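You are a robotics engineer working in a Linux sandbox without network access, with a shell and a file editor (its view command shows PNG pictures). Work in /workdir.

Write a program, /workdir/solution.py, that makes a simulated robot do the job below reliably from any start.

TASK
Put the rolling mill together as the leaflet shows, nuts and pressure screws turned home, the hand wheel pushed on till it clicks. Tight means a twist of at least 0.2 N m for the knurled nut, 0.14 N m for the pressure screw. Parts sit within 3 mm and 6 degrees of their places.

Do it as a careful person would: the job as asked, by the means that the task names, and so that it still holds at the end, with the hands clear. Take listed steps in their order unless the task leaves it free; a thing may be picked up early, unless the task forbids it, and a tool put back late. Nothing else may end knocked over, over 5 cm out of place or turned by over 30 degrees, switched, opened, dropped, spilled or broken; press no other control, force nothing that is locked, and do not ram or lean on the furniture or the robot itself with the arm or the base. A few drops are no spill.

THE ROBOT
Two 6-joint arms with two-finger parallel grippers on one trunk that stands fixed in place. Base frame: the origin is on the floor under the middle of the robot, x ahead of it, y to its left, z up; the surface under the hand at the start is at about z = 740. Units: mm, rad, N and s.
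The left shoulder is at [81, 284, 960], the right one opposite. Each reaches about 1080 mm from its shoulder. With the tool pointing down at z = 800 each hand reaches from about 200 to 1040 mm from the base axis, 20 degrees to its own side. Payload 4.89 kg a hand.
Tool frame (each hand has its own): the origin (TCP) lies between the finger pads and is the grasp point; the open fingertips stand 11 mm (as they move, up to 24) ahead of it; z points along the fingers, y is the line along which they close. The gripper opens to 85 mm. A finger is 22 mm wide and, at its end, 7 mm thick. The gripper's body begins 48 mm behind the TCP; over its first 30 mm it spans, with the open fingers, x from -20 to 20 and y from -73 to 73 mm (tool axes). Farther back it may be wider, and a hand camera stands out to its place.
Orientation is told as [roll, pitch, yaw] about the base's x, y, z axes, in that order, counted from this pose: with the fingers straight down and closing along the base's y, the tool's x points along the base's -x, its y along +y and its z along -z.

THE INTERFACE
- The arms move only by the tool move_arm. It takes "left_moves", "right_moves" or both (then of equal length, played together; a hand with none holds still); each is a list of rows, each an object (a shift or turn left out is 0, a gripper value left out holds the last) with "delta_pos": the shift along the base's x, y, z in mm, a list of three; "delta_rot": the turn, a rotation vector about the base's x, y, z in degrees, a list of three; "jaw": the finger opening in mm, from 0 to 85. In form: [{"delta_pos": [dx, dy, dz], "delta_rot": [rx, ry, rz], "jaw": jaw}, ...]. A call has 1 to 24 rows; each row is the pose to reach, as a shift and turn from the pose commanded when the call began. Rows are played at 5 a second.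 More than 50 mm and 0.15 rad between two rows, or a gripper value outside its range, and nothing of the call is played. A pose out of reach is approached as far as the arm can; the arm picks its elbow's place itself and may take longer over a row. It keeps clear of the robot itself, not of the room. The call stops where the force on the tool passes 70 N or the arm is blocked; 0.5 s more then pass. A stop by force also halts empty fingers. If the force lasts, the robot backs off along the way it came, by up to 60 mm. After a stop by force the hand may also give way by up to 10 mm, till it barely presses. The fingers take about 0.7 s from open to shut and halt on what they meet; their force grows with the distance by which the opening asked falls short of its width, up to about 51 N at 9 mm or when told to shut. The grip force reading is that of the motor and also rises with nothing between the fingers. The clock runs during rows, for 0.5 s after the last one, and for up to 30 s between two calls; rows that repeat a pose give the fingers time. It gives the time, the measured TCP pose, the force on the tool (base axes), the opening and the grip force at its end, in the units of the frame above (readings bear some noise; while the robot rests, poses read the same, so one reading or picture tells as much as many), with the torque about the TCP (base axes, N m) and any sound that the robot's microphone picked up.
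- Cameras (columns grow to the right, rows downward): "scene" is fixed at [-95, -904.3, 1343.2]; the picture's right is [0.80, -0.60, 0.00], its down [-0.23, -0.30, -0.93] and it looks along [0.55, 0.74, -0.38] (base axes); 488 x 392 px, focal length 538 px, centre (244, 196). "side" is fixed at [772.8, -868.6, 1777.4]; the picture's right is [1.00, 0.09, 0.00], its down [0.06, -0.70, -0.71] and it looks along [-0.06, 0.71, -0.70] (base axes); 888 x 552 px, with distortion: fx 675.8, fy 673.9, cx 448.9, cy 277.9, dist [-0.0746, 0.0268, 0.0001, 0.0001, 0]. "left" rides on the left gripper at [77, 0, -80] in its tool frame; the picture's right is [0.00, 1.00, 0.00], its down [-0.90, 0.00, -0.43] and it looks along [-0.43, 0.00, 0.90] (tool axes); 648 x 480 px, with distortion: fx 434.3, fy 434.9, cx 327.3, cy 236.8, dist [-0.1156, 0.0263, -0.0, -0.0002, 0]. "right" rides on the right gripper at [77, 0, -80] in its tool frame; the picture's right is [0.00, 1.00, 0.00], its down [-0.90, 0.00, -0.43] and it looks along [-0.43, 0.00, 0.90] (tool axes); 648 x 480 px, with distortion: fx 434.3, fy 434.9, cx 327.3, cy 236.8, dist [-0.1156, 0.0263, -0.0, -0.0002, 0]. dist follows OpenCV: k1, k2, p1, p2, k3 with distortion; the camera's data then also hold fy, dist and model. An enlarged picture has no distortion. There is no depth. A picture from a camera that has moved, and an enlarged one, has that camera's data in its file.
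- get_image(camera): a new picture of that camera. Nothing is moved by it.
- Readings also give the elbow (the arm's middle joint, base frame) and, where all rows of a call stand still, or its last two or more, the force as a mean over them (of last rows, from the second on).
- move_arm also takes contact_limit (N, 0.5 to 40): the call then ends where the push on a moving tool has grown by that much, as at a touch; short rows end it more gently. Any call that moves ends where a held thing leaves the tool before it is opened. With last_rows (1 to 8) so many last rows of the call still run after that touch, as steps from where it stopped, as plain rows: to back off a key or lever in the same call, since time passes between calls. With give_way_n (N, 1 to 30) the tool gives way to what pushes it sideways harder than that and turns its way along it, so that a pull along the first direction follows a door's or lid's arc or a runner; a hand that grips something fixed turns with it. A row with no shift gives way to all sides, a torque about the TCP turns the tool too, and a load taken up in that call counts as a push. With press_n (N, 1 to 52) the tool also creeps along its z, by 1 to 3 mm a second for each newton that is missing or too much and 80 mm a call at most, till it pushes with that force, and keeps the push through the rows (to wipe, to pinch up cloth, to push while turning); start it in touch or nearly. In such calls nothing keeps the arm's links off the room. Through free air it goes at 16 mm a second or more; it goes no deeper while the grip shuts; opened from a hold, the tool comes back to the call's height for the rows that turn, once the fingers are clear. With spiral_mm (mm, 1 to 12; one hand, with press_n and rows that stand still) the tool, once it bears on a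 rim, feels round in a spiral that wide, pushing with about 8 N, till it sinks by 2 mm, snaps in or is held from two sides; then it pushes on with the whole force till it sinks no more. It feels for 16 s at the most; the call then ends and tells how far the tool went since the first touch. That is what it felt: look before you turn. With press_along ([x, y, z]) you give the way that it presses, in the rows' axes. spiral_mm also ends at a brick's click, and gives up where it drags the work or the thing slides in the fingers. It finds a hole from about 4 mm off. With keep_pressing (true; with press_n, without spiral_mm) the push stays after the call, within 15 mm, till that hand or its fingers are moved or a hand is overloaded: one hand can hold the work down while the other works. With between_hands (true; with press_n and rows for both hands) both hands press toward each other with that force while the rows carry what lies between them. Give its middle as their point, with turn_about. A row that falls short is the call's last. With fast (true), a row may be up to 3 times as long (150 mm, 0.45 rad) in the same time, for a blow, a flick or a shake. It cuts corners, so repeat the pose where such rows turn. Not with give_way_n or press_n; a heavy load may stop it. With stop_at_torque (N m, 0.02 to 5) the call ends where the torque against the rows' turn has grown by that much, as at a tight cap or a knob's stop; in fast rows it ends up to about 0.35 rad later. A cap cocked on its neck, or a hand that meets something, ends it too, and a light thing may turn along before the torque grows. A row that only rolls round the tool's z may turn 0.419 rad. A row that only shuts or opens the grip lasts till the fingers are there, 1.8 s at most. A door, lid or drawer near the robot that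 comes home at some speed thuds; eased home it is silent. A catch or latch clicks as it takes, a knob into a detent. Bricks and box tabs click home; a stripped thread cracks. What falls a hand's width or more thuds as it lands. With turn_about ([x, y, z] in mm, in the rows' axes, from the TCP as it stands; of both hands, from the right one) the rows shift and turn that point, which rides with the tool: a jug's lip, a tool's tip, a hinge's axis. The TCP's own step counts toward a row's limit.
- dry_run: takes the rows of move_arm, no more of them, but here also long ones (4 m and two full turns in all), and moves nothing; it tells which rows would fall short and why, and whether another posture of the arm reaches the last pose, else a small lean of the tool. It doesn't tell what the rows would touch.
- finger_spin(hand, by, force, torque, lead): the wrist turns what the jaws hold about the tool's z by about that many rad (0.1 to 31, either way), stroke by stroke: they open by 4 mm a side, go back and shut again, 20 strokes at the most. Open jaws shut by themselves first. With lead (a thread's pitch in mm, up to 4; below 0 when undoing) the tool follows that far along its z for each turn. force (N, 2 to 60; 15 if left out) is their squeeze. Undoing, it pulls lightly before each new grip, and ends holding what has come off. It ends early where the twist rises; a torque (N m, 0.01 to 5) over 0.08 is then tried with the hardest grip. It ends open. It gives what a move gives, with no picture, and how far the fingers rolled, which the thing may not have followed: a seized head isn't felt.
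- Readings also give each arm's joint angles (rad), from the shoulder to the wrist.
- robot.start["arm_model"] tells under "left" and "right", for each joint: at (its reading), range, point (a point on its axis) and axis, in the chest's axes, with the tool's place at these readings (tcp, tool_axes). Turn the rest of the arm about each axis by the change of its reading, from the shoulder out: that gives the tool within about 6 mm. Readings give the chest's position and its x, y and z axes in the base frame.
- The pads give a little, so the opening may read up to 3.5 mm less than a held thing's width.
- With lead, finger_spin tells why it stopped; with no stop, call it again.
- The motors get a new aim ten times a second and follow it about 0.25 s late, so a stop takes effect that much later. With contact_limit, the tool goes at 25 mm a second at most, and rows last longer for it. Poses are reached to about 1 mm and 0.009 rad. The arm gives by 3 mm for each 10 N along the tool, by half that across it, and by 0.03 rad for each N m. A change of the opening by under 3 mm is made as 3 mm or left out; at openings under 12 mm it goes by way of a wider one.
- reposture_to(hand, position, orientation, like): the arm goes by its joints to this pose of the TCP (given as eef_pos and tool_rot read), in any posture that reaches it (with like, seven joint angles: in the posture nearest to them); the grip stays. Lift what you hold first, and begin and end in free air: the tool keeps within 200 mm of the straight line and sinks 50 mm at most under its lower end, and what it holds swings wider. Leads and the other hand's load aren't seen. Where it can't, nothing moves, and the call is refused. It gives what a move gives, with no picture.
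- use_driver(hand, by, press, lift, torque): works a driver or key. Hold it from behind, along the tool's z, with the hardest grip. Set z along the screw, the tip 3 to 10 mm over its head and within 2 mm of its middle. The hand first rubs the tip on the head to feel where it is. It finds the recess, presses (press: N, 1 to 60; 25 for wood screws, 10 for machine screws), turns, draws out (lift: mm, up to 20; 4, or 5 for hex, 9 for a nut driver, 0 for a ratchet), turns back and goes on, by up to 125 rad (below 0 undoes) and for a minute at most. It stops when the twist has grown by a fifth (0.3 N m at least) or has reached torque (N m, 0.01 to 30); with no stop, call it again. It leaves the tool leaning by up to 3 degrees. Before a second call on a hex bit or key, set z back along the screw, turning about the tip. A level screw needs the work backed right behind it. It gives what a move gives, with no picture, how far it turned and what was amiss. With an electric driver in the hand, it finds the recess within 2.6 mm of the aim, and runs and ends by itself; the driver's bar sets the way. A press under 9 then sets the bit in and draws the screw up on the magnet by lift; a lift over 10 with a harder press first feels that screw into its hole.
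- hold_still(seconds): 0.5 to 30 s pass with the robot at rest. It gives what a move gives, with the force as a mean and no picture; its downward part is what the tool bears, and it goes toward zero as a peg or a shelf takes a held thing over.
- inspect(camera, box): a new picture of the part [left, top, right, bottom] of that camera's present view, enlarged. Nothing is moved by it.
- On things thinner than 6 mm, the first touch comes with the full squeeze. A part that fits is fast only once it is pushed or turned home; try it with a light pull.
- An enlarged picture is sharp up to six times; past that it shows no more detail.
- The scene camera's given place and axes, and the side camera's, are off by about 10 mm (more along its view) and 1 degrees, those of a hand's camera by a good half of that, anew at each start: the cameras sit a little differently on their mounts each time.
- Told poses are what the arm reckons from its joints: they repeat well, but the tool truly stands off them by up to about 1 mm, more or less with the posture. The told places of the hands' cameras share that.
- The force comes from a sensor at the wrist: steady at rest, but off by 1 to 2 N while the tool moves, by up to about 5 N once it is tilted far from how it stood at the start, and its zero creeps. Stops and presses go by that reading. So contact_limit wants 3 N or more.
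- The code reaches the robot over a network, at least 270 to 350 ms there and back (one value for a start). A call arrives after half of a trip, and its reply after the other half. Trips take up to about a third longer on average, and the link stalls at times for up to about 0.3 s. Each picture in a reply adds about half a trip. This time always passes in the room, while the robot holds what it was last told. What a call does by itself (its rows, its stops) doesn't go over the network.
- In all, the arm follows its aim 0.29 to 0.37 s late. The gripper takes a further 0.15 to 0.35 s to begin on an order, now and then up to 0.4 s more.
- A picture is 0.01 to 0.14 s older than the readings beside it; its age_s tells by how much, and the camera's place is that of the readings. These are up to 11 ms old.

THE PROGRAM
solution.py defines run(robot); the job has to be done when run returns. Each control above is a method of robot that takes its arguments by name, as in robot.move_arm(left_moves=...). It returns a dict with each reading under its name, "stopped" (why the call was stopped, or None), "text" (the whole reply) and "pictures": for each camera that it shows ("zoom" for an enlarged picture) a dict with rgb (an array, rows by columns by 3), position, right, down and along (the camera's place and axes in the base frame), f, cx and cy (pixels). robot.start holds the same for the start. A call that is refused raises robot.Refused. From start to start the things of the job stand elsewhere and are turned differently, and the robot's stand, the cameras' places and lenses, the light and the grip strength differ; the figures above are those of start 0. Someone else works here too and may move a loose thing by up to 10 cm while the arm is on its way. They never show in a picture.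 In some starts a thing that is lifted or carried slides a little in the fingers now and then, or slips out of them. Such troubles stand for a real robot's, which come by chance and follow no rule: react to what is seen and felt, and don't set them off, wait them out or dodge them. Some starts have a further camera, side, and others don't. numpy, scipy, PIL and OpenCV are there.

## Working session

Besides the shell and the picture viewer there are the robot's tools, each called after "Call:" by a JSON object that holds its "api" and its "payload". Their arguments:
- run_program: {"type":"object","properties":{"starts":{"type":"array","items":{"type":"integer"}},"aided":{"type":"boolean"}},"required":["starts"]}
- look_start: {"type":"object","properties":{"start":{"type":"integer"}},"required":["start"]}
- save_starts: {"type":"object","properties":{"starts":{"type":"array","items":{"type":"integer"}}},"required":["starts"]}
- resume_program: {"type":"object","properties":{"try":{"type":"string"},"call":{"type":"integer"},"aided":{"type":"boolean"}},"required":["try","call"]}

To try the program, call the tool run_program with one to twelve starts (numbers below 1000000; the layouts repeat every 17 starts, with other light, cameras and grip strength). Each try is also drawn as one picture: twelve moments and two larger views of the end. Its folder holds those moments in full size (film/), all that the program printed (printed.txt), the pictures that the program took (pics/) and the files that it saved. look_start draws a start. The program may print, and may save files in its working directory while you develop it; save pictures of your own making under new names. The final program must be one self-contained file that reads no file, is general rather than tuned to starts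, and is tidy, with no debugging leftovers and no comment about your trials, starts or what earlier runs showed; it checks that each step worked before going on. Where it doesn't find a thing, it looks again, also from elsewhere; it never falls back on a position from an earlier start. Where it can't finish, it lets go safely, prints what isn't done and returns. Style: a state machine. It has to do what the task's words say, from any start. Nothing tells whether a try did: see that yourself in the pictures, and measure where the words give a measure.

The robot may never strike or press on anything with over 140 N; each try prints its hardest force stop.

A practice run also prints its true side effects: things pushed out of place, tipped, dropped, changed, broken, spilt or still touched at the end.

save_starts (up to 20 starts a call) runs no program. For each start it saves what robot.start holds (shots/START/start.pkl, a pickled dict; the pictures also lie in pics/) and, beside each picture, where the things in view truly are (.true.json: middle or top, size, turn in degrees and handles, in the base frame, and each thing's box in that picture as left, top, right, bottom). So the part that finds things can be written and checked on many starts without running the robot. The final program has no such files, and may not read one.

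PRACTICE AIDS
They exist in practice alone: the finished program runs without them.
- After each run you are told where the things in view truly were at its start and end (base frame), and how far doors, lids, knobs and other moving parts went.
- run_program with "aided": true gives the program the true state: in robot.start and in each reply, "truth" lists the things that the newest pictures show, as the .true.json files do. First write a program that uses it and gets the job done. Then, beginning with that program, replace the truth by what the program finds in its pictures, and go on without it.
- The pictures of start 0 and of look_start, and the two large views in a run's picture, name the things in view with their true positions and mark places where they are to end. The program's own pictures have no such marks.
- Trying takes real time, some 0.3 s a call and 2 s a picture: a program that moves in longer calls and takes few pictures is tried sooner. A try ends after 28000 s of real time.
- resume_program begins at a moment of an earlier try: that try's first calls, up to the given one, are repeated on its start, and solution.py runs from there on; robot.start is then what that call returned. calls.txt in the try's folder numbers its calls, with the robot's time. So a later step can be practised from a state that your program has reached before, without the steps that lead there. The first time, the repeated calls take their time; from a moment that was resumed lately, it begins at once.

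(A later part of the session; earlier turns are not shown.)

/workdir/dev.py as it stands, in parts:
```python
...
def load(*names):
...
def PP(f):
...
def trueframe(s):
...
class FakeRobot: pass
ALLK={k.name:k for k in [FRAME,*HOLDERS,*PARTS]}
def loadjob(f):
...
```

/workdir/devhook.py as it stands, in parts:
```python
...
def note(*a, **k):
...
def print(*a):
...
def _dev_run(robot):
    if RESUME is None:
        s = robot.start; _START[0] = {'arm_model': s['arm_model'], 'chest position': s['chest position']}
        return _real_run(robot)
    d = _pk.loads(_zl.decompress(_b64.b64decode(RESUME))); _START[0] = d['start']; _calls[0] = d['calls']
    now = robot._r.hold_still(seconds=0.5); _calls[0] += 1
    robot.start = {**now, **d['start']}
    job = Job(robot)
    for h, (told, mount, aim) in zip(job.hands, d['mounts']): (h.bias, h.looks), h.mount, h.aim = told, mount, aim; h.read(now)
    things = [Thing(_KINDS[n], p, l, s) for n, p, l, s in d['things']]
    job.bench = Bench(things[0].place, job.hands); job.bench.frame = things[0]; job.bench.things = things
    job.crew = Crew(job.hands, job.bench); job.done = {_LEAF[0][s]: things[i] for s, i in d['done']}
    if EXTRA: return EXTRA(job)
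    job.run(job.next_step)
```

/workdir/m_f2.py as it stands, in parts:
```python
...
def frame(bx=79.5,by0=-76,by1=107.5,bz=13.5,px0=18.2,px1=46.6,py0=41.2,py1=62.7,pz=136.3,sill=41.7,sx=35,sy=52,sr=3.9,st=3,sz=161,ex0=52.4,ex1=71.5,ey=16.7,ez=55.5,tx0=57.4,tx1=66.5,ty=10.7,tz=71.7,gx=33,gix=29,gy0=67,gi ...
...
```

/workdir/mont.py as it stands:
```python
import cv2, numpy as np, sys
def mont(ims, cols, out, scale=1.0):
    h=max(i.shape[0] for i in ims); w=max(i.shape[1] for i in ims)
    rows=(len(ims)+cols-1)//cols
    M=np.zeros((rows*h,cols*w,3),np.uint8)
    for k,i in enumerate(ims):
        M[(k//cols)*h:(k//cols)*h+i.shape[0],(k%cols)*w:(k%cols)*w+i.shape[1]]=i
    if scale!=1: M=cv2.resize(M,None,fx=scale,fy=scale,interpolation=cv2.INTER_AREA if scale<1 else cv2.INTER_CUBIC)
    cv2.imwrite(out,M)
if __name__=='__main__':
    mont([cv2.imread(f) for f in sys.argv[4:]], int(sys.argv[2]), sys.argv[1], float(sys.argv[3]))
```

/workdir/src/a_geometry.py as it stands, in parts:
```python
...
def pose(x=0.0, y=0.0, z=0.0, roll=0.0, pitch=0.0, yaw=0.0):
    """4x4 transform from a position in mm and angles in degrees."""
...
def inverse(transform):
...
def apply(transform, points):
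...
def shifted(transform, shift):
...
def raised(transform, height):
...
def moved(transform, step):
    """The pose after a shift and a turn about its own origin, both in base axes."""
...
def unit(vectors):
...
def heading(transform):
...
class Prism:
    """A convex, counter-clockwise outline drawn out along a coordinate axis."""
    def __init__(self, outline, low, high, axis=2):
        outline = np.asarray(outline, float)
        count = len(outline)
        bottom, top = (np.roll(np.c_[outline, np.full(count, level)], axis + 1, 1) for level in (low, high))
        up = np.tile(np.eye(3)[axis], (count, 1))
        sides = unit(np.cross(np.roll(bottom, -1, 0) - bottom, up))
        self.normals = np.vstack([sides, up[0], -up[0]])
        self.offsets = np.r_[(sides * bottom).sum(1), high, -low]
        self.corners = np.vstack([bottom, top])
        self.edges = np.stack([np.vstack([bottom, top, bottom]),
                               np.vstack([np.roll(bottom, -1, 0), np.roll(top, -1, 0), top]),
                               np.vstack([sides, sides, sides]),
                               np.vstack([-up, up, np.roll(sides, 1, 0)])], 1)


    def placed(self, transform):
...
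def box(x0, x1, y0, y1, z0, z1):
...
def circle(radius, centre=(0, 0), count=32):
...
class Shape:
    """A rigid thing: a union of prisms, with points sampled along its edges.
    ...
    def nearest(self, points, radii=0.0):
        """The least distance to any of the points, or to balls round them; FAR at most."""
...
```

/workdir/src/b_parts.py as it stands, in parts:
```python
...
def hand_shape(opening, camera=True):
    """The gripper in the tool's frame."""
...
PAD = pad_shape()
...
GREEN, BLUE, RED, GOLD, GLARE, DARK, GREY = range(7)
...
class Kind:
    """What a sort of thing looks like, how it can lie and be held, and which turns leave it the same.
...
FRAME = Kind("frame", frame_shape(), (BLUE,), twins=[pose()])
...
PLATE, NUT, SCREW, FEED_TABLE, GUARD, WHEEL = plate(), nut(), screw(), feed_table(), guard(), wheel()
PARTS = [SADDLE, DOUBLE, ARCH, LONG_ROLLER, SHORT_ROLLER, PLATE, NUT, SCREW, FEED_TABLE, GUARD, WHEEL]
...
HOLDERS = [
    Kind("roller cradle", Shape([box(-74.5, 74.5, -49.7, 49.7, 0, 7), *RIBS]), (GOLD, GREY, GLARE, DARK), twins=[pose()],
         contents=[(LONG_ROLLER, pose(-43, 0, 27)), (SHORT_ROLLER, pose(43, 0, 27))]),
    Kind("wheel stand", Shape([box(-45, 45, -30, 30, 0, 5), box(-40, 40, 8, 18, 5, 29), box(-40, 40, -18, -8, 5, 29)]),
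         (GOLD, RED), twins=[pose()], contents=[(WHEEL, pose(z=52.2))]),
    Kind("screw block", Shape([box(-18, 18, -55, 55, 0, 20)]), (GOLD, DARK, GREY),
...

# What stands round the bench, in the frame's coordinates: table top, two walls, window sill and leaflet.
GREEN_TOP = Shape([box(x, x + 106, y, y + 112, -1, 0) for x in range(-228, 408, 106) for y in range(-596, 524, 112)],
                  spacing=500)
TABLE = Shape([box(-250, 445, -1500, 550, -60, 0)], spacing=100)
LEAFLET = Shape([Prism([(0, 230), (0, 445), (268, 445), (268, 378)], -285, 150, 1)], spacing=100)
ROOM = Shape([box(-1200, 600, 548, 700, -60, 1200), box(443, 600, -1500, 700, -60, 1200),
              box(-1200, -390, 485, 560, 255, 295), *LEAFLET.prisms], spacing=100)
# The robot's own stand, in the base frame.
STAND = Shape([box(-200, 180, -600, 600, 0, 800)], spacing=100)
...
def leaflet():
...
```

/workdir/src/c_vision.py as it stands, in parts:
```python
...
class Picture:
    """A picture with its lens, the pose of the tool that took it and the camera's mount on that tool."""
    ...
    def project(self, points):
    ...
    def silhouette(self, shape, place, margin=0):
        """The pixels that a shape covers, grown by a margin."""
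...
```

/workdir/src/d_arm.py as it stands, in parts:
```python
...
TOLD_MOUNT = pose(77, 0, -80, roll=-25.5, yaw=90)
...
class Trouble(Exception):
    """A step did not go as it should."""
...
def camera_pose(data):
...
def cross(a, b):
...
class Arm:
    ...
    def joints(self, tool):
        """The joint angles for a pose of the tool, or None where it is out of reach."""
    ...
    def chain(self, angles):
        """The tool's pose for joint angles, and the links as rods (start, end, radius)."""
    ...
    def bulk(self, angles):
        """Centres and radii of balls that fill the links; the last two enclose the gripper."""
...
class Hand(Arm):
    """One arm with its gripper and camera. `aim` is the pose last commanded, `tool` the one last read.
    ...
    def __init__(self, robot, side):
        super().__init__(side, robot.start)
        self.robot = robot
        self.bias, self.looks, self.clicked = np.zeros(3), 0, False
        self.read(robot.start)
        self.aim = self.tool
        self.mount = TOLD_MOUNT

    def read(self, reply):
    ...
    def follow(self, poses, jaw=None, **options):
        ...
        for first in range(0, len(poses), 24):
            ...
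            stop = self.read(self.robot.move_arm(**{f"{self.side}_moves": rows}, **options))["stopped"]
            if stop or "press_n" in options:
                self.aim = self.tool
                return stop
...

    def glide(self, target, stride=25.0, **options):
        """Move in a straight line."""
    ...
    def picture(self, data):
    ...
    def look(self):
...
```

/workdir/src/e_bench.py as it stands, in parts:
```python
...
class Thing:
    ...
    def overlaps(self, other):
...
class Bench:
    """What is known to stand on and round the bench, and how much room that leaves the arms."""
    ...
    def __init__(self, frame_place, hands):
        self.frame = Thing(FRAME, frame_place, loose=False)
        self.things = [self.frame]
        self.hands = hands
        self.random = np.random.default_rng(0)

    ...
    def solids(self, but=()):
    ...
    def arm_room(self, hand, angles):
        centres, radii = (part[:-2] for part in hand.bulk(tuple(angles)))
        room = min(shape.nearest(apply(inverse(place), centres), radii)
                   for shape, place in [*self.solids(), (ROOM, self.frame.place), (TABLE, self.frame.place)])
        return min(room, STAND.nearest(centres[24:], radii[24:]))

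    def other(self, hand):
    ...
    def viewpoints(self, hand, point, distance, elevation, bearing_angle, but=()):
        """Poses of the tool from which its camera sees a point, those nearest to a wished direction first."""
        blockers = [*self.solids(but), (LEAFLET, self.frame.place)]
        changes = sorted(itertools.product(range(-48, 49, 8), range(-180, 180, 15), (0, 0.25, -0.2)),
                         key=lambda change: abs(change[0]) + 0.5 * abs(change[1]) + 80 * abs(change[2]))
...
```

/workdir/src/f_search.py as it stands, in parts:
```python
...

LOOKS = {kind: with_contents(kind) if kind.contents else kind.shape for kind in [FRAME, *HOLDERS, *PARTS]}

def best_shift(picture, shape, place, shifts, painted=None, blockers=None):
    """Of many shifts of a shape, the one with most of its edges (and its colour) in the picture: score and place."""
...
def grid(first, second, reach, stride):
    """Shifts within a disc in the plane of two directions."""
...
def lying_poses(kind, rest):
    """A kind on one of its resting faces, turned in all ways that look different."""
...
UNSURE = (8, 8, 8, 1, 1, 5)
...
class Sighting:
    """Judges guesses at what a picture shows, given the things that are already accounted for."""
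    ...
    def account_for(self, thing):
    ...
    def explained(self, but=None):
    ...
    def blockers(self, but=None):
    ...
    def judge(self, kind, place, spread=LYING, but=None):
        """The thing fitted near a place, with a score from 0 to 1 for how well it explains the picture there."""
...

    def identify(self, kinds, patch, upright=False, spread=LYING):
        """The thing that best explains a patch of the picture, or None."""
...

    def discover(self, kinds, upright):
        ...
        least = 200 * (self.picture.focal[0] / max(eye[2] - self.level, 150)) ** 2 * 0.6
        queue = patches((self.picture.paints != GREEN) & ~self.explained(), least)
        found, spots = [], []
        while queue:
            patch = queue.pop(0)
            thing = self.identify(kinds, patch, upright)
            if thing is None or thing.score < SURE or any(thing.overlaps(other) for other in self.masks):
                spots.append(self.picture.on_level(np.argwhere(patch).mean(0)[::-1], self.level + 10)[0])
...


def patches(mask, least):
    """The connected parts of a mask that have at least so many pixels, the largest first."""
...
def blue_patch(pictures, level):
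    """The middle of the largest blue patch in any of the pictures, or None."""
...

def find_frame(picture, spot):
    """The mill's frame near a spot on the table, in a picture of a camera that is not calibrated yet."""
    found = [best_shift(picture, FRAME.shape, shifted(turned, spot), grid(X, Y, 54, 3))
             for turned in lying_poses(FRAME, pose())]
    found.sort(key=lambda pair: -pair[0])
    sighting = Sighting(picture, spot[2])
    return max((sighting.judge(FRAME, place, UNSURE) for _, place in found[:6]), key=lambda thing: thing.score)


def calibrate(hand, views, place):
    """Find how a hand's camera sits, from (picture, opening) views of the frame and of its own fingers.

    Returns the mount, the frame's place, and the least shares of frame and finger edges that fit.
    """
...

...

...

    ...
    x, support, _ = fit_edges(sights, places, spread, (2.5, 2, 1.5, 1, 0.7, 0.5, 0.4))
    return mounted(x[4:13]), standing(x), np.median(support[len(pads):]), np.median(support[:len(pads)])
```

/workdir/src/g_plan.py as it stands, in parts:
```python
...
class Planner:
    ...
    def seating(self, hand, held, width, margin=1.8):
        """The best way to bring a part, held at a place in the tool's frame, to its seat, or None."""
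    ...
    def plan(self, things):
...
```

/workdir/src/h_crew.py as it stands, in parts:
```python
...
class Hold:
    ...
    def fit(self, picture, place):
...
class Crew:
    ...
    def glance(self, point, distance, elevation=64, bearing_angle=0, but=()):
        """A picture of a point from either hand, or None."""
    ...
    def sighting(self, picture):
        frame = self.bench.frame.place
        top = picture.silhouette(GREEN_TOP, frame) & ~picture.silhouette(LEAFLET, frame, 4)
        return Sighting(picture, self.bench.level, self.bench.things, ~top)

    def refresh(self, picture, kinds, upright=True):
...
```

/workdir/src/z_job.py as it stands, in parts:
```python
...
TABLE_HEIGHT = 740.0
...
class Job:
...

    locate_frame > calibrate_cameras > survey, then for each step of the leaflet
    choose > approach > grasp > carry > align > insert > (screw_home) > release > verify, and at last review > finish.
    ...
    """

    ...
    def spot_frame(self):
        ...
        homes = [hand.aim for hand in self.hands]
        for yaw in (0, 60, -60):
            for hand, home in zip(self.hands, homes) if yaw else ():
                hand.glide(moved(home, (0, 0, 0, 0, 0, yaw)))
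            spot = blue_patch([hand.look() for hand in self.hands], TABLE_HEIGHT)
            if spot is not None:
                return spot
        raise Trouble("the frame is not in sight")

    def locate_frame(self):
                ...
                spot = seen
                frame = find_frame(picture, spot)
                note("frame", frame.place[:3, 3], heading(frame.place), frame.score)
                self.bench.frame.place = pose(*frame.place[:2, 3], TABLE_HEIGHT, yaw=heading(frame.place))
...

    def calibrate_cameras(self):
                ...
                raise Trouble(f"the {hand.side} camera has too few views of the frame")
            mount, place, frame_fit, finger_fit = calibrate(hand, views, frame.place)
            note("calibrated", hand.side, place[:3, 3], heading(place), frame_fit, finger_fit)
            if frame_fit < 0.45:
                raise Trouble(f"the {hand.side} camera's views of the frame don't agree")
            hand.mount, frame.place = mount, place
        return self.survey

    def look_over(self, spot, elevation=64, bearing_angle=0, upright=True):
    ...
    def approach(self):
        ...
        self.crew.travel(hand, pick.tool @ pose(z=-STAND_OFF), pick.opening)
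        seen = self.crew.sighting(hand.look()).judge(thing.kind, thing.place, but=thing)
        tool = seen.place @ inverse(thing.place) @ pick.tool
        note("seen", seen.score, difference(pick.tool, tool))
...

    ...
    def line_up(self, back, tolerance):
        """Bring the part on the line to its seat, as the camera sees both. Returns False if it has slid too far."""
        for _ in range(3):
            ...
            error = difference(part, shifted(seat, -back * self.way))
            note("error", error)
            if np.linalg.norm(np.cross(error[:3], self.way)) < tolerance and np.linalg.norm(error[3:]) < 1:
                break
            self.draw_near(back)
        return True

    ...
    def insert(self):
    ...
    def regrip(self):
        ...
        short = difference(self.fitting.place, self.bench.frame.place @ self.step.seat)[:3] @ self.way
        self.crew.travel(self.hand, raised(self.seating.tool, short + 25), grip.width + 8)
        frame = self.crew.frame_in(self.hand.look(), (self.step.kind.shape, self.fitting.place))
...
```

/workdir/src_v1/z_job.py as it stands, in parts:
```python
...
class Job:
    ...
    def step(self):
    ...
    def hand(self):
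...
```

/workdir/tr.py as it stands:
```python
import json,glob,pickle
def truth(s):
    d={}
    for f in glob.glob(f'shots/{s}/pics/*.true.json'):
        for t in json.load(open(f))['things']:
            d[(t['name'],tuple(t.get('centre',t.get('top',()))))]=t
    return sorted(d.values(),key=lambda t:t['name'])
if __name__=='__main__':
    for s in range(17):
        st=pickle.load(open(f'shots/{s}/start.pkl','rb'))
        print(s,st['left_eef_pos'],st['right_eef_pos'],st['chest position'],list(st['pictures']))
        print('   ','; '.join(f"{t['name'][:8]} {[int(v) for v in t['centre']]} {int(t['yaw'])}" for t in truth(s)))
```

```bash
cd /workdir && export OMP_NUM_THREADS=1 && cp -r src src_v2 && python3 - <<'E'
import re
def sub(f,a,b,n=1):
    s=open(f).read(); assert s.count(a)>=1,(f,a); open(f,'w').write(s.replace(a,b) if n==0 else s.replace(a,b,n))
f='src/b_parts.py'
sub(f,'''# What stands round the bench, in the frame's coordinates: table top, two walls, window sill and leaflet.''','''LEAFLET = Kind("leaflet", Shape([Prism([(0, 0), (0, 195), (263, 154)], -212, 212, 1)], spacing=8),
               (BLUE, RED, GOLD, GLARE, DARK, GREY), twins=[pose()])

# What stands round the bench, in the frame's coordinates: table top, two walls and a wide berth round the window sill.''')
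sub(f,'''LEAFLET = Shape([Prism([(0, 230), (0, 445), (268, 445), (268, 378)], -285, 150, 1)], spacing=100)
''','')
sub(f,'''              box(-1200, -390, 485, 560, 255, 295), *LEAFLET.prisms], spacing=100)''','''              box(-1200, -375, 445, 560, 240, 310)], spacing=100)''')
f='src/e_bench.py'
sub(f,'''        self.things = [self.frame]
''','''        self.leaflet = Thing(LEAFLET, frame_place @ pose(x=190), loose=False)
        self.things = [self.frame, self.leaflet]
''')
sub(f,'''        centres, radii = (part[:-2] for part in hand.bulk(tuple(angles)))
        room = min(shape.nearest(apply(inverse(place), centres), radii)
                   for shape, place in [*self.solids(), (ROOM, self.frame.place), (TABLE, self.frame.place)])
        return min(room, STAND.nearest(centres[24:], radii[24:]))
''','''        """The gap round an arm's links. It also shrinks toward postures in which the arm has been blocked."""
        centres, radii = (part[8:-2] for part in hand.bulk(tuple(angles)))
        room = min(shape.nearest(apply(inverse(place), centres), radii)
                   for shape, place in [*self.solids(), (ROOM, self.frame.place), (TABLE, self.frame.place)])
        return min(room, STAND.nearest(centres[16:], radii[16:]),
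                   *(60 * np.abs(angles - posture)[:4].max() for posture in hand.blocked))
''')
sub(f,'''        blockers = [*self.solids(but), (LEAFLET, self.frame.place)]
''','''        blockers = self.solids(but)
''')
f='src/d_arm.py'
sub(f,'''        self.bias, self.looks, self.clicked = np.zeros(3), 0, False
''','''        self.bias, self.looks, self.clicked, self.blocked = np.zeros(3), 0, False, []
''')
sub(f,'''            if stop or "press_n" in options:
''','''            if stop and "blocked" in stop:
                self.blocked.append(self.angles)
            if stop or "press_n" in options:
''')
f='src/h_crew.py'
sub(f,'''        frame = self.bench.frame.place
        top = picture.silhouette(GREEN_TOP, frame) & ~picture.silhouette(LEAFLET, frame, 4)
        return Sighting(picture, self.bench.level, self.bench.things, ~top)
''','''        top = picture.silhouette(GREEN_TOP, self.bench.frame.place)
        return Sighting(picture, self.bench.level, self.bench.things, ~top)
''')
f='src/f_search.py'
sub(f,'''for kind in [FRAME, *HOLDERS, *PARTS]}''','''for kind in [FRAME, LEAFLET, *HOLDERS, *PARTS]}''')
sub(f,'''def find_frame(picture, spot):
    """The mill's frame near a spot on the table, in a picture of a camera that is not calibrated yet."""
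    found = [best_shift(picture, FRAME.shape, shifted(turned, spot), grid(X, Y, 54, 3))
             for turned in lying_poses(FRAME, pose())]
    found.sort(key=lambda pair: -pair[0])
    sighting = Sighting(picture, spot[2])
    return max((sighting.judge(FRAME, place, UNSURE) for _, place in found[:6]), key=lambda thing: thing.score)
''','''def find_large(sighting, kind, places, shifts):
    """A thing that fills much of a picture, at one of some places after one of some shifts."""
    painted = np.isin(sighting.picture.paints, kind.colours).astype(np.float32)
    found = [best_shift(sighting.picture, kind.shape, place, shifts, painted) for place in places]
    found.sort(key=lambda pair: -pair[0])
    return max((sighting.judge(kind, place, UNSURE) for _, place in found[:6]), key=lambda thing: thing.score)
''')
E
cat > /tmp/a.py <<'E'
import sys,time; sys.path.insert(0,'/workdir')
from dev import *
for s in (4,14,16):
  for n in (11,12,13,14):
    p=PP(f'runs/022_start{s}/p{n:03d}.pkl'); F=trueframe(s); t0=time.time()
    sg=Sighting(p,740,[Thing(FRAME,F)])
    t=find_large(sg,LEAFLET,[F@pose(x=190,yaw=y) for y in np.arange(-21,22,1.5)],grid(X,Y,240,4))
    print(s,n,(inverse(F)@t.place)[:3,3],round(heading(t.place),1),round(t.score,2),round(time.time()-t0,1))
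for r in sorted(glob.glob('runs/02[01]_*')):
    p=PP(r+'/p002.pkl'); spot=blue_patch([p],740); t=find_large(Sighting(p,740),FRAME,[shifted(q,spot) for q in lying_poses(FRAME,pose())],grid(X,Y,54,3)); print(r,t.place[:3,3],heading(t.place),t.score, [l for l in open(r+'/log.txt') if l.startswith('frame')][0].strip())
E
python3 /tmp/a.py
```

```text
4 11 [-48.81   0.57  -0.54] -21.0 0.0 0.6
4 12 [-51.07  -0.73  -0.65] -20.5 0.0 0.5
4 13 [-48.89  -0.69  -1.31] -21.2 0.0 0.5
4 14 [-48.38  -4.97  -2.19] -20.6 0.0 0.6
14 11 [-51.73   0.58  -0.48] -20.7 0.0 0.5
14 12 [-50.57  -1.22  -0.36] -20.8 0.0 0.5
14 13 [-50.74   1.14  -0.84] -21.0 0.0 0.6
14 14 [-47.71  -2.91  -1.64] -20.6 0.0 0.6
16 11 [-49.34  -1.17  -3.14] -20.6 0.0 0.6
16 12 [-50.71  -1.64  -0.19] -20.9 0.0 0.5
16 13 [-49.17   1.63   0.79] -20.9 0.0 0.5
16 14 [-48.85  -1.97  -1.08] -20.5 0.0 0.5
runs/020_start17 [699.53  41.2  744.72] 0.3049850251644302 0.7436444579068324 frame [699.56  41.2  744.73] 0.3 0.74
runs/020_start18 [841.   102.55 753.06] 0.3626778952844816 0.7258618791332169 frame [841.18 102.59 753.06] 0.36 0.72
runs/020_start21 [753.67  52.77 728.79] 0.03566066752424003 0.6903467187556138 frame [752.6   52.43 729.32] 0.09 0.73
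runs/020_start26 [845.99  97.77 740.56] -0.5227109500078738 0.7330596620888703 frame [846.06  97.78 740.57] -0.53 0.73
runs/021_start17 [699.81  41.14 744.55] 0.2897912746611855 0.7343967967023329 frame [699.81  41.14 744.55] 0.29 0.73
runs/021_start18 [841.33 102.46 752.96] 0.338429665127763 0.7211420035288635 frame [841.33 102.46 752.96] 0.34 0.72
runs/021_start19 [799.66  93.64 733.05] -0.31236779802722003 0.7009994171802608 frame [799.67  93.64 733.03] -0.31 0.7
runs/021_start20 [538.99  99.84 746.95] 0.2687308625540862 0.7130229489226713 frame [538.99  99.84 746.95] 0.27 0.71
runs/021_start21 [753.58  52.69 728.83] 0.052067516988736906 0.697770679273788 frame [752.64  52.38 729.29] 0.09 0.7
runs/021_start26 [845.99  97.77 740.56] -0.5227109500078738 0.7330596620888703 frame [846.06  97.78 740.57] -0.53 0.73/workdir/src/f_search.py:34: RuntimeWarning: Mean of empty slice.
  scores *= (painted.take(at[:, count:]) * inside[:, count:]).mean(1)
numpy/_core/_methods.py:136: RuntimeWarning: invalid value encountered in divide
  ret = um.true_divide(
```

```bash
cd /workdir && export OMP_NUM_THREADS=1 && sed -i 's/Prism(\[(0, 0), (0, 195), (263, 154)\]/Prism([(0, 0), (263, 154), (0, 195)]/' src/b_parts.py && sed -i '/^for r in sorted/,$d' /tmp/a.py && python3 /tmp/a.py; python3 - <<'E'
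import sys; sys.path.insert(0,'/workdir')
from dev import *
for n,s in [(k.name,k.shape) for k in [FRAME,LEAFLET,*HOLDERS,*PARTS]]+[('hand',hand_shape(40)),('pad',PAD)]:
    bad=[i for i,p in enumerate(s.prisms) if (p.normals@p.corners.mean(0)-p.offsets).max()>0]
    if bad: print(n,bad)
E
```

```text
4 11 [202.09  72.44  -0.72] 9.2 0.61 0.7
4 12 [201.77  74.23   0.55] 9.2 0.71 0.6
4 13 [203.41  73.29  -1.07] 8.8 0.65 0.6
4 14 [202.11  72.08   0.07] 8.1 0.71 0.6
14 11 [162.49  69.55  -0.76] 2.9 0.69 0.7
14 12 [162.07  71.03  -0.47] 3.2 0.65 0.7
14 13 [162.42  70.25  -1.34] 3.0 0.67 0.6
14 14 [161.88  69.19  -0.09] 2.4 0.66 0.6
16 11 [233.51  16.13   0.5 ] 0.5 0.62 0.6
16 12 [234.24  18.24   1.27] 0.2 0.64 0.6
16 13 [235.23  15.17  -1.61] -0.1 0.57 0.6
16 14 [233.28  15.59   0.97] -0.7 0.66 0.6
```

```bash
cd /workdir && export OMP_NUM_THREADS=1 && cat > ed.py <<'E'
def sub(f,a,b):
    f='/workdir/src/'+f; s=open(f).read(); assert s.count(a)==1,(f,s.count(a),a); open(f,'w').write(s.replace(a,b))
E
python3 - <<'E'
from ed import sub
f='f_search.py'
sub(f,'''    def identify(self, kinds''','''    def locate(self, kind, place, but=None):
        """The thing that best fits the picture within a few millimetres of a place."""
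        starts = [place, best_shift(self.picture, kind.shape, place, grid(X, Y, 10, 1), None, self.blockers(but))[1]]
        if kind.stand is not None:
            starts += [place @ pose(x=x) for x in (3, -3)] + [place @ pose(yaw=yaw) for yaw in (12, -12) if kind is SCREW]
        return max((self.judge(kind, start, but=but) for start in starts), key=lambda thing: thing.score)

    def is_free(self, thing):
        """Whether no known thing takes up its room, but for the holder that it comes in."""
        others = (other for other in self.masks if thing.kind not in dict(other.kind.contents))
        return not any(thing.overlaps(other) for other in others)

    def in_holders(self, kinds):
        """Things of these kinds that stand in the holders and are not accounted for."""
        found = []
        for holder in list(self.masks):
            for kind, slot in holder.kind.contents:
                place = holder.place @ slot
                if kind in kinds and self.is_free(Thing(kind, place)) and (thing := self.locate(kind, place)).score > 0.4:
                    self.account_for(thing)
                    found.append(thing)
        return found

    def identify(self, kinds''')
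sub(f,'''        queue = patches((self.picture.paints != GREEN) & ~self.explained(), least)
        found, spots = [], []
''','''        found, spots = self.in_holders(kinds), []
        queue = patches((self.picture.paints != GREEN) & ~self.explained(), least)
''')
sub(f,'''any(thing.overlaps(other) for other in self.masks):''','''not self.is_free(thing):''')
f='z_job.py'
sub(f,'''        for yaw in (0, 60, -60):
            for hand, home in zip(self.hands, homes) if yaw else ():
                hand.glide(moved(home, (0, 0, 0, 0, 0, yaw)))
            spot = blue_patch([hand.look() for hand in self.hands], TABLE_HEIGHT)
            if spot is not None:
                return spot
''','''        for yaw in (60, -60, 0):
            spot = blue_patch([hand.look() for hand in self.hands], TABLE_HEIGHT)
            if spot is not None:
                return spot
            for hand, home in zip(self.hands, homes):
                hand.glide(moved(home, (0, 0, 0, 0, 0, yaw)))
''')
sub(f,'''                frame = find_frame(picture, spot)
''','''                places = [shifted(turned, spot) for turned in lying_poses(FRAME, pose())]
                frame = find_large(Sighting(picture, TABLE_HEIGHT), FRAME, places, grid(X, Y, 54, 3))
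''')
sub(f,'''            mount, place, frame_fit, finger_fit = calibrate(hand, views, frame.place)
            note("calibrated", hand.side, place[:3, 3], heading(place), frame_fit, finger_fit)
            if frame_fit < 0.45:
                raise Trouble(f"the {hand.side} camera's views of the frame don't agree")
            hand.mount, frame.place = mount, place
        return self.survey
''','''            mount, place, support = calibrate(hand, views, frame.place)
            note("calibrated", hand.side, place[:3, 3], heading(place), support)
            if support < 0.45:
                raise Trouble(f"the {hand.side} camera's views of the frame don't agree")
            hand.mount, frame.place = mount, place
        return self.locate_leaflet

    def locate_leaflet(self):
        """The leaflet stands behind the frame, where the hands have to keep clear of it."""
        frame = self.bench.frame
        places = [frame.place @ pose(x=190, yaw=yaw) for yaw in np.arange(-21, 22, 1.5)]
        for elevation, bearing_angle in ((56, 0), (44, -30), (44, 30)):
            picture = self.crew.glance(apply(frame.place, (200, 0, 60)), 540, elevation, bearing_angle, self.bench.things)
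            seen = picture and find_large(Sighting(picture, self.bench.level, [frame]), LEAFLET, places, grid(X, Y, 240, 4))
            if seen and seen.score > 0.4:
                note("leaflet", (inverse(frame.place) @ seen.place)[:3, 3], heading(seen.place), seen.score)
                self.bench.leaflet.place = pose(*seen.place[:2, 3], self.bench.level, yaw=heading(seen.place))
                break
        return self.survey
''')
sub(f,'''locate_frame > calibrate_cameras > survey, then''','''locate_frame > calibrate_cameras > locate_leaflet > survey, then''')
sub(f,'''.judge(thing.kind, thing.place, but=thing)
        tool =''','''.locate(thing.kind, thing.place, thing)
        tool =''')
sub(f,'''        """Bring the part on the line to its seat, as the camera sees both. Returns False if it has slid too far."""''','''        """Bring the part on the line to its seat, as the camera sees both. Returns False if that needs a new plan."""''')
sub(f,'''            note("error", error)
''','''            note("error", error)
            if self.hand.joints(shifted(self.seating.tool, -(self.step.entry + 7) * self.way)) is None:
                return False
''')
sub(f,'''raised(self.seating.tool, short + 25)''','''raised(self.seating.tool, self.step.entry + 10)''')
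sub('f_search.py','''    Returns the mount, the frame's place, and the least shares of frame and finger edges that fit.''','''    Returns the mount, the frame's place, and the share of the frame's edges that fit.''')
sub('f_search.py',''', np.median(support[len(pads):]), np.median(support[:len(pads)])''',''', np.median(support[len(pads):])''')
sub('a_geometry.py','''np.roll(sides, 1, 0)])], 1)

''','''np.roll(sides, 1, 0)])], 1)
''')
E
sed -i "s/\[FRAME, \*HOLDERS, \*PARTS\]/[FRAME, LEAFLET, *HOLDERS, *PARTS]/; s/job.bench.frame = things\[0\];/job.bench.frame, job.bench.leaflet = things[:2];/" devhook.py; sed -i "s/\[FRAME,\*HOLDERS,\*PARTS\]/[FRAME,LEAFLET,*HOLDERS,*PARTS]/" dev.py show.py; cat t11.py; cat tr.py
```

```text
# kinematic dry run of the whole state machine: t11.py layout[:seed] ...
import dev,time,sys
from dev import *
from t7 import world
from types import SimpleNamespace as NS
G=Job.advance.__globals__
class Fake:
    Refused=KeyError
    def __init__(s,start): s.start=start; s.rows=0
    def reply(s,h,T,w):
        a=h.joints(T)
        if a is None: raise Trouble('UNREACHABLE')
        return {'stopped':None,'text':'heard: snap rose to the torque',h.side+'_eef_pos':T[:3,3],h.side+'_tool_rot':Rotation.from_matrix((T@pose(pitch=-180))[:3,:3]).as_euler('xyz'),h.side+'_joint angles':np.insert(a,2,0),h.side+'_grip_width':w,h.side+'_gripper_force':0}
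    def move_arm(s,**k):
        h=s.job.hands['left_moves' not in k]; rows=k[h.side+'_moves']; w=rows[0].get('jaw',h.opening); s.rows+=len(rows); last=h.aim
        for r in rows:
            T=moved(h.aim,np.r_[r['delta_pos'],r['delta_rot']]); d=difference(last,T); last=T
            assert np.linalg.norm(d[:3])<50 and np.linalg.norm(d[3:])<8.59,d
        if w==0: w=s.job.plan.grip.width
        return s.reply(h,T,w)
    def finger_spin(s,hand,**k):
        h=s.job.hand; return s.reply(h,s.job.seating.tool,h.opening)
class FHold:
    lasts=True
    def __init__(s,hand,shape,places): s.shape,s.place,s.width=shape,inverse(hand.tool)@places[0]@twist(rng.normal(size=6)*.3),hand.opening
    def follow(s,p): return 0
G['Hold']=FHold; G['note']=lambda *a:None
Hand.look=lambda h:NS(tool=h.tool)
Crew.sighting=lambda s,p:NS(judge=lambda k,pl,but=None:Thing(k,pl))
Crew.frame_in=lambda s,p,x:s.bench.frame.place
Crew.refresh=lambda s,p,k,u=True:[]
def find(s,step,hand):
    p=next(s.examine(step.kind,s.bench.frame.place@step.seat,hand),None)
    if p is None: out.append('NOVIEW')
    return 9 if step.thread and not job.tight else 0
Crew.find_in_seat=find
_ex=Bench.explore
def ex(s,*a):
    t=time.time(); r=_ex(s,*a); out.append(f'X{"" if r else "FAIL"}{len(job.done)}:{time.time()-t:.0f}s'); return r
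Bench.explore=ex
_fg=Job.forget
Job.search=lambda s:(s.bench.things.append(s.plan.thing) if s.plan and s.plan.thing not in s.bench.things else 0,s.choose)[1]
G['print']=lambda *a:out.append(f'[{len(job.done)} {str(a[0])[:60]}]')
for arg in sys.argv[1:]:
    s,seed=(list(map(int,arg.split(':')))+[0])[:2]; rng=np.random.default_rng(seed); out=[]; t0=time.time()
    b=world(s); r=Fake(pickle.load(open(f'shots/{s}/start.pkl','rb'))); job=r.job=Job(r); b.hands=job.hands; job.bench=b; job.crew=Crew(job.hands,b)
    free=[t for t in b.things if t.loose and t.kind.stand is None]
    for t in free[-1:]+(list(rng.choice(free,4)) if seed else []):   # the unseen nut, and things moved by someone
        old=t.place
        for k in range(200):
            t.place=(b.frame.place@pose(rng.uniform(-220,200),rng.uniform(-200,300)) if t is free[-1] else shifted(old,np.r_[rng.uniform(-70,70,2),0])@pose(yaw=rng.uniform(-30,30)))
            c=apply(inverse(b.frame.place),t.centre)
            if b.room_round(t.kind.shape,t.place,[t])>15 and c[0]>-225 and c[1]<500: break
        else: t.place=old
    job.run(job.survey)
    print(arg,' '.join(out),r.rows,'rows',round(time.time()-t0),'s',flush=True)
import json,glob,pickle
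def truth(s):
    d={}
    for f in glob.glob(f'shots/{s}/pics/*.true.json'):
        for t in json.load(open(f))['things']:
            d[(t['name'],tuple(t.get('centre',t.get('top',()))))]=t
    return sorted(d.values(),key=lambda t:t['name'])
if __name__=='__main__':
    for s in range(17):
        st=pickle.load(open(f'shots/{s}/start.pkl','rb'))
        print(s,st['left_eef_pos'],st['right_eef_pos'],st['chest position'],list(st['pictures']))
        print('   ','; '.join(f"{t['name'][:8]} {[int(v) for v in t['centre']]} {int(t['yaw'])}" for t in truth(s)))
```

```bash
cd /workdir && export OMP_NUM_THREADS=1 && sed -n 1,25p t7.py && cat > /tmp/a.py <<'E'
import sys,time; sys.path.insert(0,'/workdir')
from dev import *
out={}
for s in range(17):
    st=pickle.load(open(f'shots/{s}/start.pkl','rb')); F=trueframe(s); res=[]
    for cam in ('side','scene'):
        d=st['pictures'][cam]; p=Picture(d,camera_pose(d),np.eye(4)); sg=Sighting(p,740)
        f=find_large(sg,FRAME,[F],grid(X,Y,70,2)); G=f.place
        sg=Sighting(p,740,[f])
        t=find_large(sg,LEAFLET,[G@pose(x=190,yaw=y) for y in np.arange(-21,22,1.5)],grid(X,Y,240,4)); L=inverse(G)@t.place
        res.append((t.score*f.score,np.r_[L[:2,3],heading(L)]))
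    print(s,[(round(a,2),b) for a,b in res]); out[s]=max(res,key=lambda r:r[0])[1]
out[4]=np.array([202,73,9.]); out[14]=np.array([162,70,3.]); out[16]=np.array([234,16,0.])
pickle.dump(out,open('leaflets.pkl','wb'))
E
python3 /tmp/a.py
```

```text
from dev import *
import time
class R: pass
def world(s):
    r=R(); r.start=pickle.load(open(f'shots/{s}/start.pkl','rb'))
    H=[Hand(r,x) for x in ('left','right')]; F=trueframe(s); b=Bench(F,H)
    for t in truth(s):
        k,T=truepose(t)
        if 'roller' not in k.name: T[2,3]=740; b.things.append(Thing(k,T))
    for k,T in zip(HOLDERS,(pose(50,-284),pose(-123,-384),pose(104.5,240))):
        b.things.append(Thing(k,F@T,False)); b.things+=[Thing(c,F@T@q) for c,q in k.contents]
    b.things.append(Thing(NUT,F@pose(-200,-200)))
    for h in H: h.angles=h.joints(h.parking)
    return b
def tilt(T): return round(angle_between(T[:3,2],-Z))
if __name__=='__main__':
  for s in map(int,sys.argv[1:]):
    b=world(s); out=[]; t00=time.time()
    for step in leaflet():
        for k in range(4):
            things=[t for t in b.things if t.loose and t.kind is step.kind]
            if not things: b.things.append(Thing(step.kind,b.frame.place@step.seat,False)); out.append('(none)'); break
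            t0=time.time(); P_=Planner(b,step); pl=P_.plan(things); dt=time.time()-t0
            if pl is None: out.append(f'FAIL {step.kind.name} {[t.centre.round() for t in things]}'); things[0].place=b.frame.place@step.seat; things[0].loose=False; break
            txt=f'{step.kind.name[:4]}:{pl.hand.side[0]}{tilt(pl.pick.tool)}'+(f'S{pl.pick.skew}' if pl.pick.skew else '')+('' if pl.grip.firm else 'nf')
0 [(np.float64(0.37), array([222.69, -59.38,   0.62])), (np.float64(0.31), array([234.43, -57.79,   0.63]))]
1 [(np.float64(0.53), array([170.59, -44.7 ,  -0.9 ])), (np.float64(0.24), array([182.02, -39.11,  -1.04]))]
2 [(np.float64(0.31), array([211.66, -31.26,   3.32])), (np.float64(0.2), array([197.48, -36.08,   1.49]))]
3 [(np.float64(0.45), array([206.61,  31.95,   5.68])), (np.float64(0.32), array([215.23,  42.78,   5.86]))]
4 [(np.float64(0.35), array([202.98,  82.48,   8.74])), (np.float64(0.32), array([204.39,  90.21,   8.43]))]
5 [(np.float64(0.31), array([202.4 , -32.29,   2.02])), (np.float64(0.27), array([203.05, -34.51,   2.26]))]
6 [(np.float64(0.4), array([194.11, -43.11,  -2.71])), (np.float64(0.4), array([203.33, -33.34,  -2.72]))]
7 [(np.float64(0.37), array([201.06,  30.38,  -5.12])), (np.float64(0.26), array([205.81,  30.3 ,  -4.41]))]
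8 [(np.float64(0.38), array([205.54, -51.19,  -4.34])), (np.float64(0.43), array([214.45, -42.56,  -4.01]))]
9 [(np.float64(0.36), array([226.91,  56.99,   2.29])), (np.float64(0.4), array([225.95,  65.68,   2.47]))]
10 [(np.float64(0.43), array([208.42, -89.09,  -5.5 ])), (np.float64(0.43), array([216.15, -87.4 ,  -5.45]))]
11 [(np.float64(0.31), array([222.13,  42.71,   1.3 ])), (np.float64(0.28), array([218.72,  34.51,   1.58]))]
12 [(np.float64(0.3), array([223.72,  51.88,  -3.49])), (np.float64(0.31), array([227.95,  56.8 ,  -3.18]))]
13 [(np.float64(0.4), array([200.  , -90.92,   4.89])), (np.float64(0.44), array([210.6 , -83.84,   5.11]))]
14 [(np.float64(0.48), array([158.44,  70.91,   2.93])), (np.float64(0.13), array([200.9 ,  91.39,  -2.11]))]
15 [(np.float64(0.52), array([180.22, -50.81,   2.22])), (np.float64(0.3), array([189.26, -44.93,   2.77]))]
16 [(np.float64(0.35), array([236.26,  30.09,  -0.5 ])), (np.float64(0.3), array([239.64,  28.4 ,   0.29]))]
```

```bash
cd /workdir && export OMP_NUM_THREADS=1 OPENBLAS_NUM_THREADS=1 && python3 - <<'E'
s=open('t7.py').read()
s=s.replace("b=Bench(F,H)\n","b=Bench(F,H); L=pickle.load(open('leaflets.pkl','rb'))[s]; b.leaflet.place=F@pose(L[0],L[1],yaw=L[2])\n"); open('t7.py','w').write(s)
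s=open('t11.py').read()
s=s.replace("NS(judge=lambda k,pl,but=None:Thing(k,pl))","NS(locate=lambda k,pl,but=None:Thing(k,pl))"); open('t11.py','w').write(s)
E
(python3 t11.py 0 1 2 3 4 5 6 7 8 > o1.txt 2>&1 &  python3 t11.py 9 10 11 12 13 14 15 16 > o2.txt 2>&1; wait); cat o1.txt o2.txt
```

```text
0 X9:0s [20 The rolling mill is put together.] 1686 rows 19 s
1 [20 The rolling mill is put together.] 1725 rows 28 s
2 X13:0s X13:0s [20 The rolling mill is put together.] 1868 rows 29 s
3 [20 The rolling mill is put together.] 1468 rows 17 s
4 X3:0s X9:0s X9:0s [20 The rolling mill is put together.] 1821 rows 18 s
5 X0:0s [20 The rolling mill is put together.] 1360 rows 15 s
6 [20 The rolling mill is put together.] 1532 rows 20 s
7 X8:0s [20 The rolling mill is put together.] 1874 rows 29 s
8 [20 The rolling mill is put together.] 1856 rows 40 s
9 [4 Setback: no way is found to take the double bearing] [4 Setback: no way is found to take the double bearing] [4 Setback: no way is found to take the double bearing] [4 Setback: no way is found to take the double bearing] [4 Setback: no way is found to take the double bearing] [4 Setback: no way is found to take the double bearing] [4 Setback: no way is found to take the double bearing] [4 Setback: no way is found to take the double bearing] [4 Setback: no way is found to take the double bearing] [4 Not done: double bearing, short roller, arch bearing, arch b] 579 rows 27 s
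10 X9:0s [20 The rolling mill is put together.] 1481 rows 18 s
11 X13:0s X13:0s [20 The rolling mill is put together.] 1657 rows 30 s
12 [20 The rolling mill is put together.] 1475 rows 17 s
13 [20 The rolling mill is put together.] 1664 rows 25 s
14 [20 The rolling mill is put together.] 1394 rows 15 s
15 [20 The rolling mill is put together.] 1747 rows 17 s
16 [20 The rolling mill is put together.] 1689 rows 23 s
```

```bash
cd /workdir && export OMP_NUM_THREADS=1 OPENBLAS_NUM_THREADS=1 && cat > /tmp/a.py <<'E'
import sys,time; sys.path.insert(0,'/workdir')
from dev import *
S=Shape([box(-1200,-400,489,560,262,290)],spacing=100); W=Shape([box(-1200,600,549,700,-60,1200)],spacing=100)
r=FakeRobot(); r.start=pickle.load(open('shots/0/start.pkl','rb')); h=Hand(r,'left'); h.STRETCH=817
res=[]
for d in sorted(glob.glob('runs/0[12]*_start*')):
    s=int(d.split('start')[1]); F=trueframe(s)
    for f in glob.glob(d+'/p[0-9]*.pkl'):
        q=pickle.load(open(f,'rb'))
        if q.get('side')!='left': continue
        a=h.joints(camera_pose(q)@inverse(TOLD_MOUNT))
        if a is None: continue
        rods=h.chain(a)[1]; ds=[]
        for i in (3,4,5):
            p0,p1,rad=rods[i]; pts=apply(inverse(F),np.linspace(p0,p1,40)); dd=np.linalg.norm(np.maximum(np.maximum(S.low-pts,pts-S.high),0),axis=1)-rad; j=dd.argmin(); ds.append((round(dd[j]),i,pts[j].round()))
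        pts=apply(inverse(F),np.linspace(*rods[3][:2],40)); res.append((min(ds,key=lambda x:x[0]),f[5:],round(549-pts[:,1].max()-42), apply(inverse(F),rods[3][0]).round(),apply(inverse(F),rods[3][1]).round()))
res.sort(key=lambda x:x[0][0])
seen=set()
for x in res:
    k=(x[1][:11],x[0][0]//4)
    if k not in seen and len(seen)<14: seen.add(k); print(x)
print('wall'); seen=set()
for x in sorted(res,key=lambda x:x[2]):
    k=(x[1][:11],x[2]//6)
    if k not in seen and len(seen)<8: seen.add(k); print(x)
E
python3 /tmp/a.py
```

```text
((12, 3, array([-463.,  435.,  284.])), '020_start26/p052.pkl', 69, array([-456.,  438.,  455.]), array([-471.,  432.,   64.]))
((15, 3, array([-462.,  432.,  285.])), '021_start26/p043.pkl', 72, array([-455.,  435.,  456.]), array([-471.,  429.,   64.]))
((17, 3, array([-477.,  430.,  264.])), '020_start26/p053.pkl', 75, array([-484.,  427.,  495.]), array([-471.,  432.,  103.]))
((20, 3, array([-477.,  427.,  266.])), '020_start26/p044.pkl', 78, array([-484.,  424.,  497.]), array([-471.,  429.,  105.]))
((31, 4, array([-420.,  439.,  209.])), '021_start21/p078.pkl', 91, array([-489.,  402.,  593.]), array([-416.,  416.,  209.]))
((32, 4, array([-420.,  438.,  208.])), '021_start21/p084.pkl', 91, array([-488.,  402.,  593.]), array([-415.,  416.,  208.]))
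((39, 3, array([-488.,  408.,  295.])), '020_start26/p051.pkl', 94, array([-471.,  413.,  485.]), array([-505.,  403.,   95.]))
((40, 3, array([-490.,  407.,  288.])), '020_start26/p045.pkl', 95, array([-473.,  412.,  488.]), array([-506.,  402.,   98.]))
((43, 3, array([-487.,  404.,  296.])), '021_start26/p042.pkl', 98, array([-471.,  409.,  486.]), array([-505.,  399.,   95.]))
((44, 3, array([-488.,  403.,  287.])), '020_start26/p042.pkl', 99, array([-471.,  408.,  487.]), array([-504.,  398.,   97.]))
((54, 3, array([-350.,  410.,  312.])), '020_start18/p029.pkl', 85, array([-529.,  371.,  551.]), array([-296.,  422.,  240.]))
((56, 3, array([-348.,  409.,  313.])), '020_start18/p026.pkl', 87, array([-528.,  369.,  551.]), array([-294.,  420.,  241.]))
((60, 3, array([-349.,  403.,  311.])), '020_start18/p030.pkl', 87, array([-484.,  375.,  510.]), array([-265.,  420.,  187.]))
((61, 3, array([-372.,  390.,  301.])), '021_start18/p070.pkl', 105, array([-500.,  366.,  528.]), array([-307.,  402.,  188.]))
wall
((289, 3, array([-320.,  424.,  605.])), '010_start14/p000.pkl', 28, array([-562.,  264.,  635.]), array([-237.,  479.,  594.]))
((289, 3, array([-320.,  424.,  605.])), '022_start14/p000.pkl', 28, array([-562.,  264.,  635.]), array([-237.,  479.,  594.]))
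((145, 3, array([-258.,  449.,  404.])), '020_start17/p061.pkl', 32, array([-394.,  418.,  563.]), array([-141.,  475.,  268.]))
((146, 3, array([-257.,  448.,  404.])), '021_start17/p067.pkl', 33, array([-393.,  418.,  563.]), array([-140.,  474.,  269.]))
((131, 3, array([-228.,  472.,  288.])), '021_start20/p082.pkl', 34, array([-229.,  472.,  519.]), array([-227.,  473.,  127.]))
((120, 3, array([-328.,  406.,  409.])), '021_start19/p070.pkl', 35, array([-381.,  394.,  435.]), array([-35., 472., 267.]))
((155, 3, array([-296.,  427.,  446.])), '020_start21/p037.pkl', 35, array([-357.,  417.,  480.]), array([-19., 472., 289.]))
((173, 3, array([-312.,  424.,  475.])), '021_start21/p039.pkl', 35, array([-376.,  414.,  503.]), array([-20., 472., 348.]))
```

```bash
cd /workdir && export OMP_NUM_THREADS=1 OPENBLAS_NUM_THREADS=1 && cat > /tmp/a.py <<'E'
import sys,time,json; sys.path.insert(0,'/workdir')
from dev import *
r=FakeRobot(); r.start=pickle.load(open('shots/4/start.pkl','rb')); h=Hand(r,'left')
a=np.array([-0.18,0.588,2.421,3.576,2.007,-2.559]); tool,rods=h.chain(a); end=rods[3][1]; inward=unit(rods[4][1]-rods[4][0])
ims=[]
m=loadjob('runs/021_start21/p072.pkl').hands[1].mount
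for n in (0,1):
    p=PP(f'runs/025_start21/p{n:03d}.pkl'); p.mount=m; im=cv2.resize(p.rgb[...,::-1],None,fx=3,fy=3,interpolation=cv2.INTER_CUBIC)
    u=unit(np.cross(inward,Z)); v=np.cross(inward,u)
    for d,c in ((0,(0,255,0)),(40,(0,255,255)),(60,(0,0,255)),(80,(255,0,255))):
        for t in np.linspace(0,6.28,60):
            q=p.project(end-d*inward+39*(np.cos(t)*u+np.sin(t)*v))[0]; cv2.circle(im,tuple(np.round((q+.5)*3).astype(int)),1,c,-1)
    q=(p.project(end)[0]*3).astype(int); ims.append(np.ascontiguousarray(im[max(q[1]-260,0):q[1]+220,q[0]-330:q[0]+270]))
mont(ims,2,'view/a.png',1)
E
python3 /tmp/a.py
```

```text
(no output)
```

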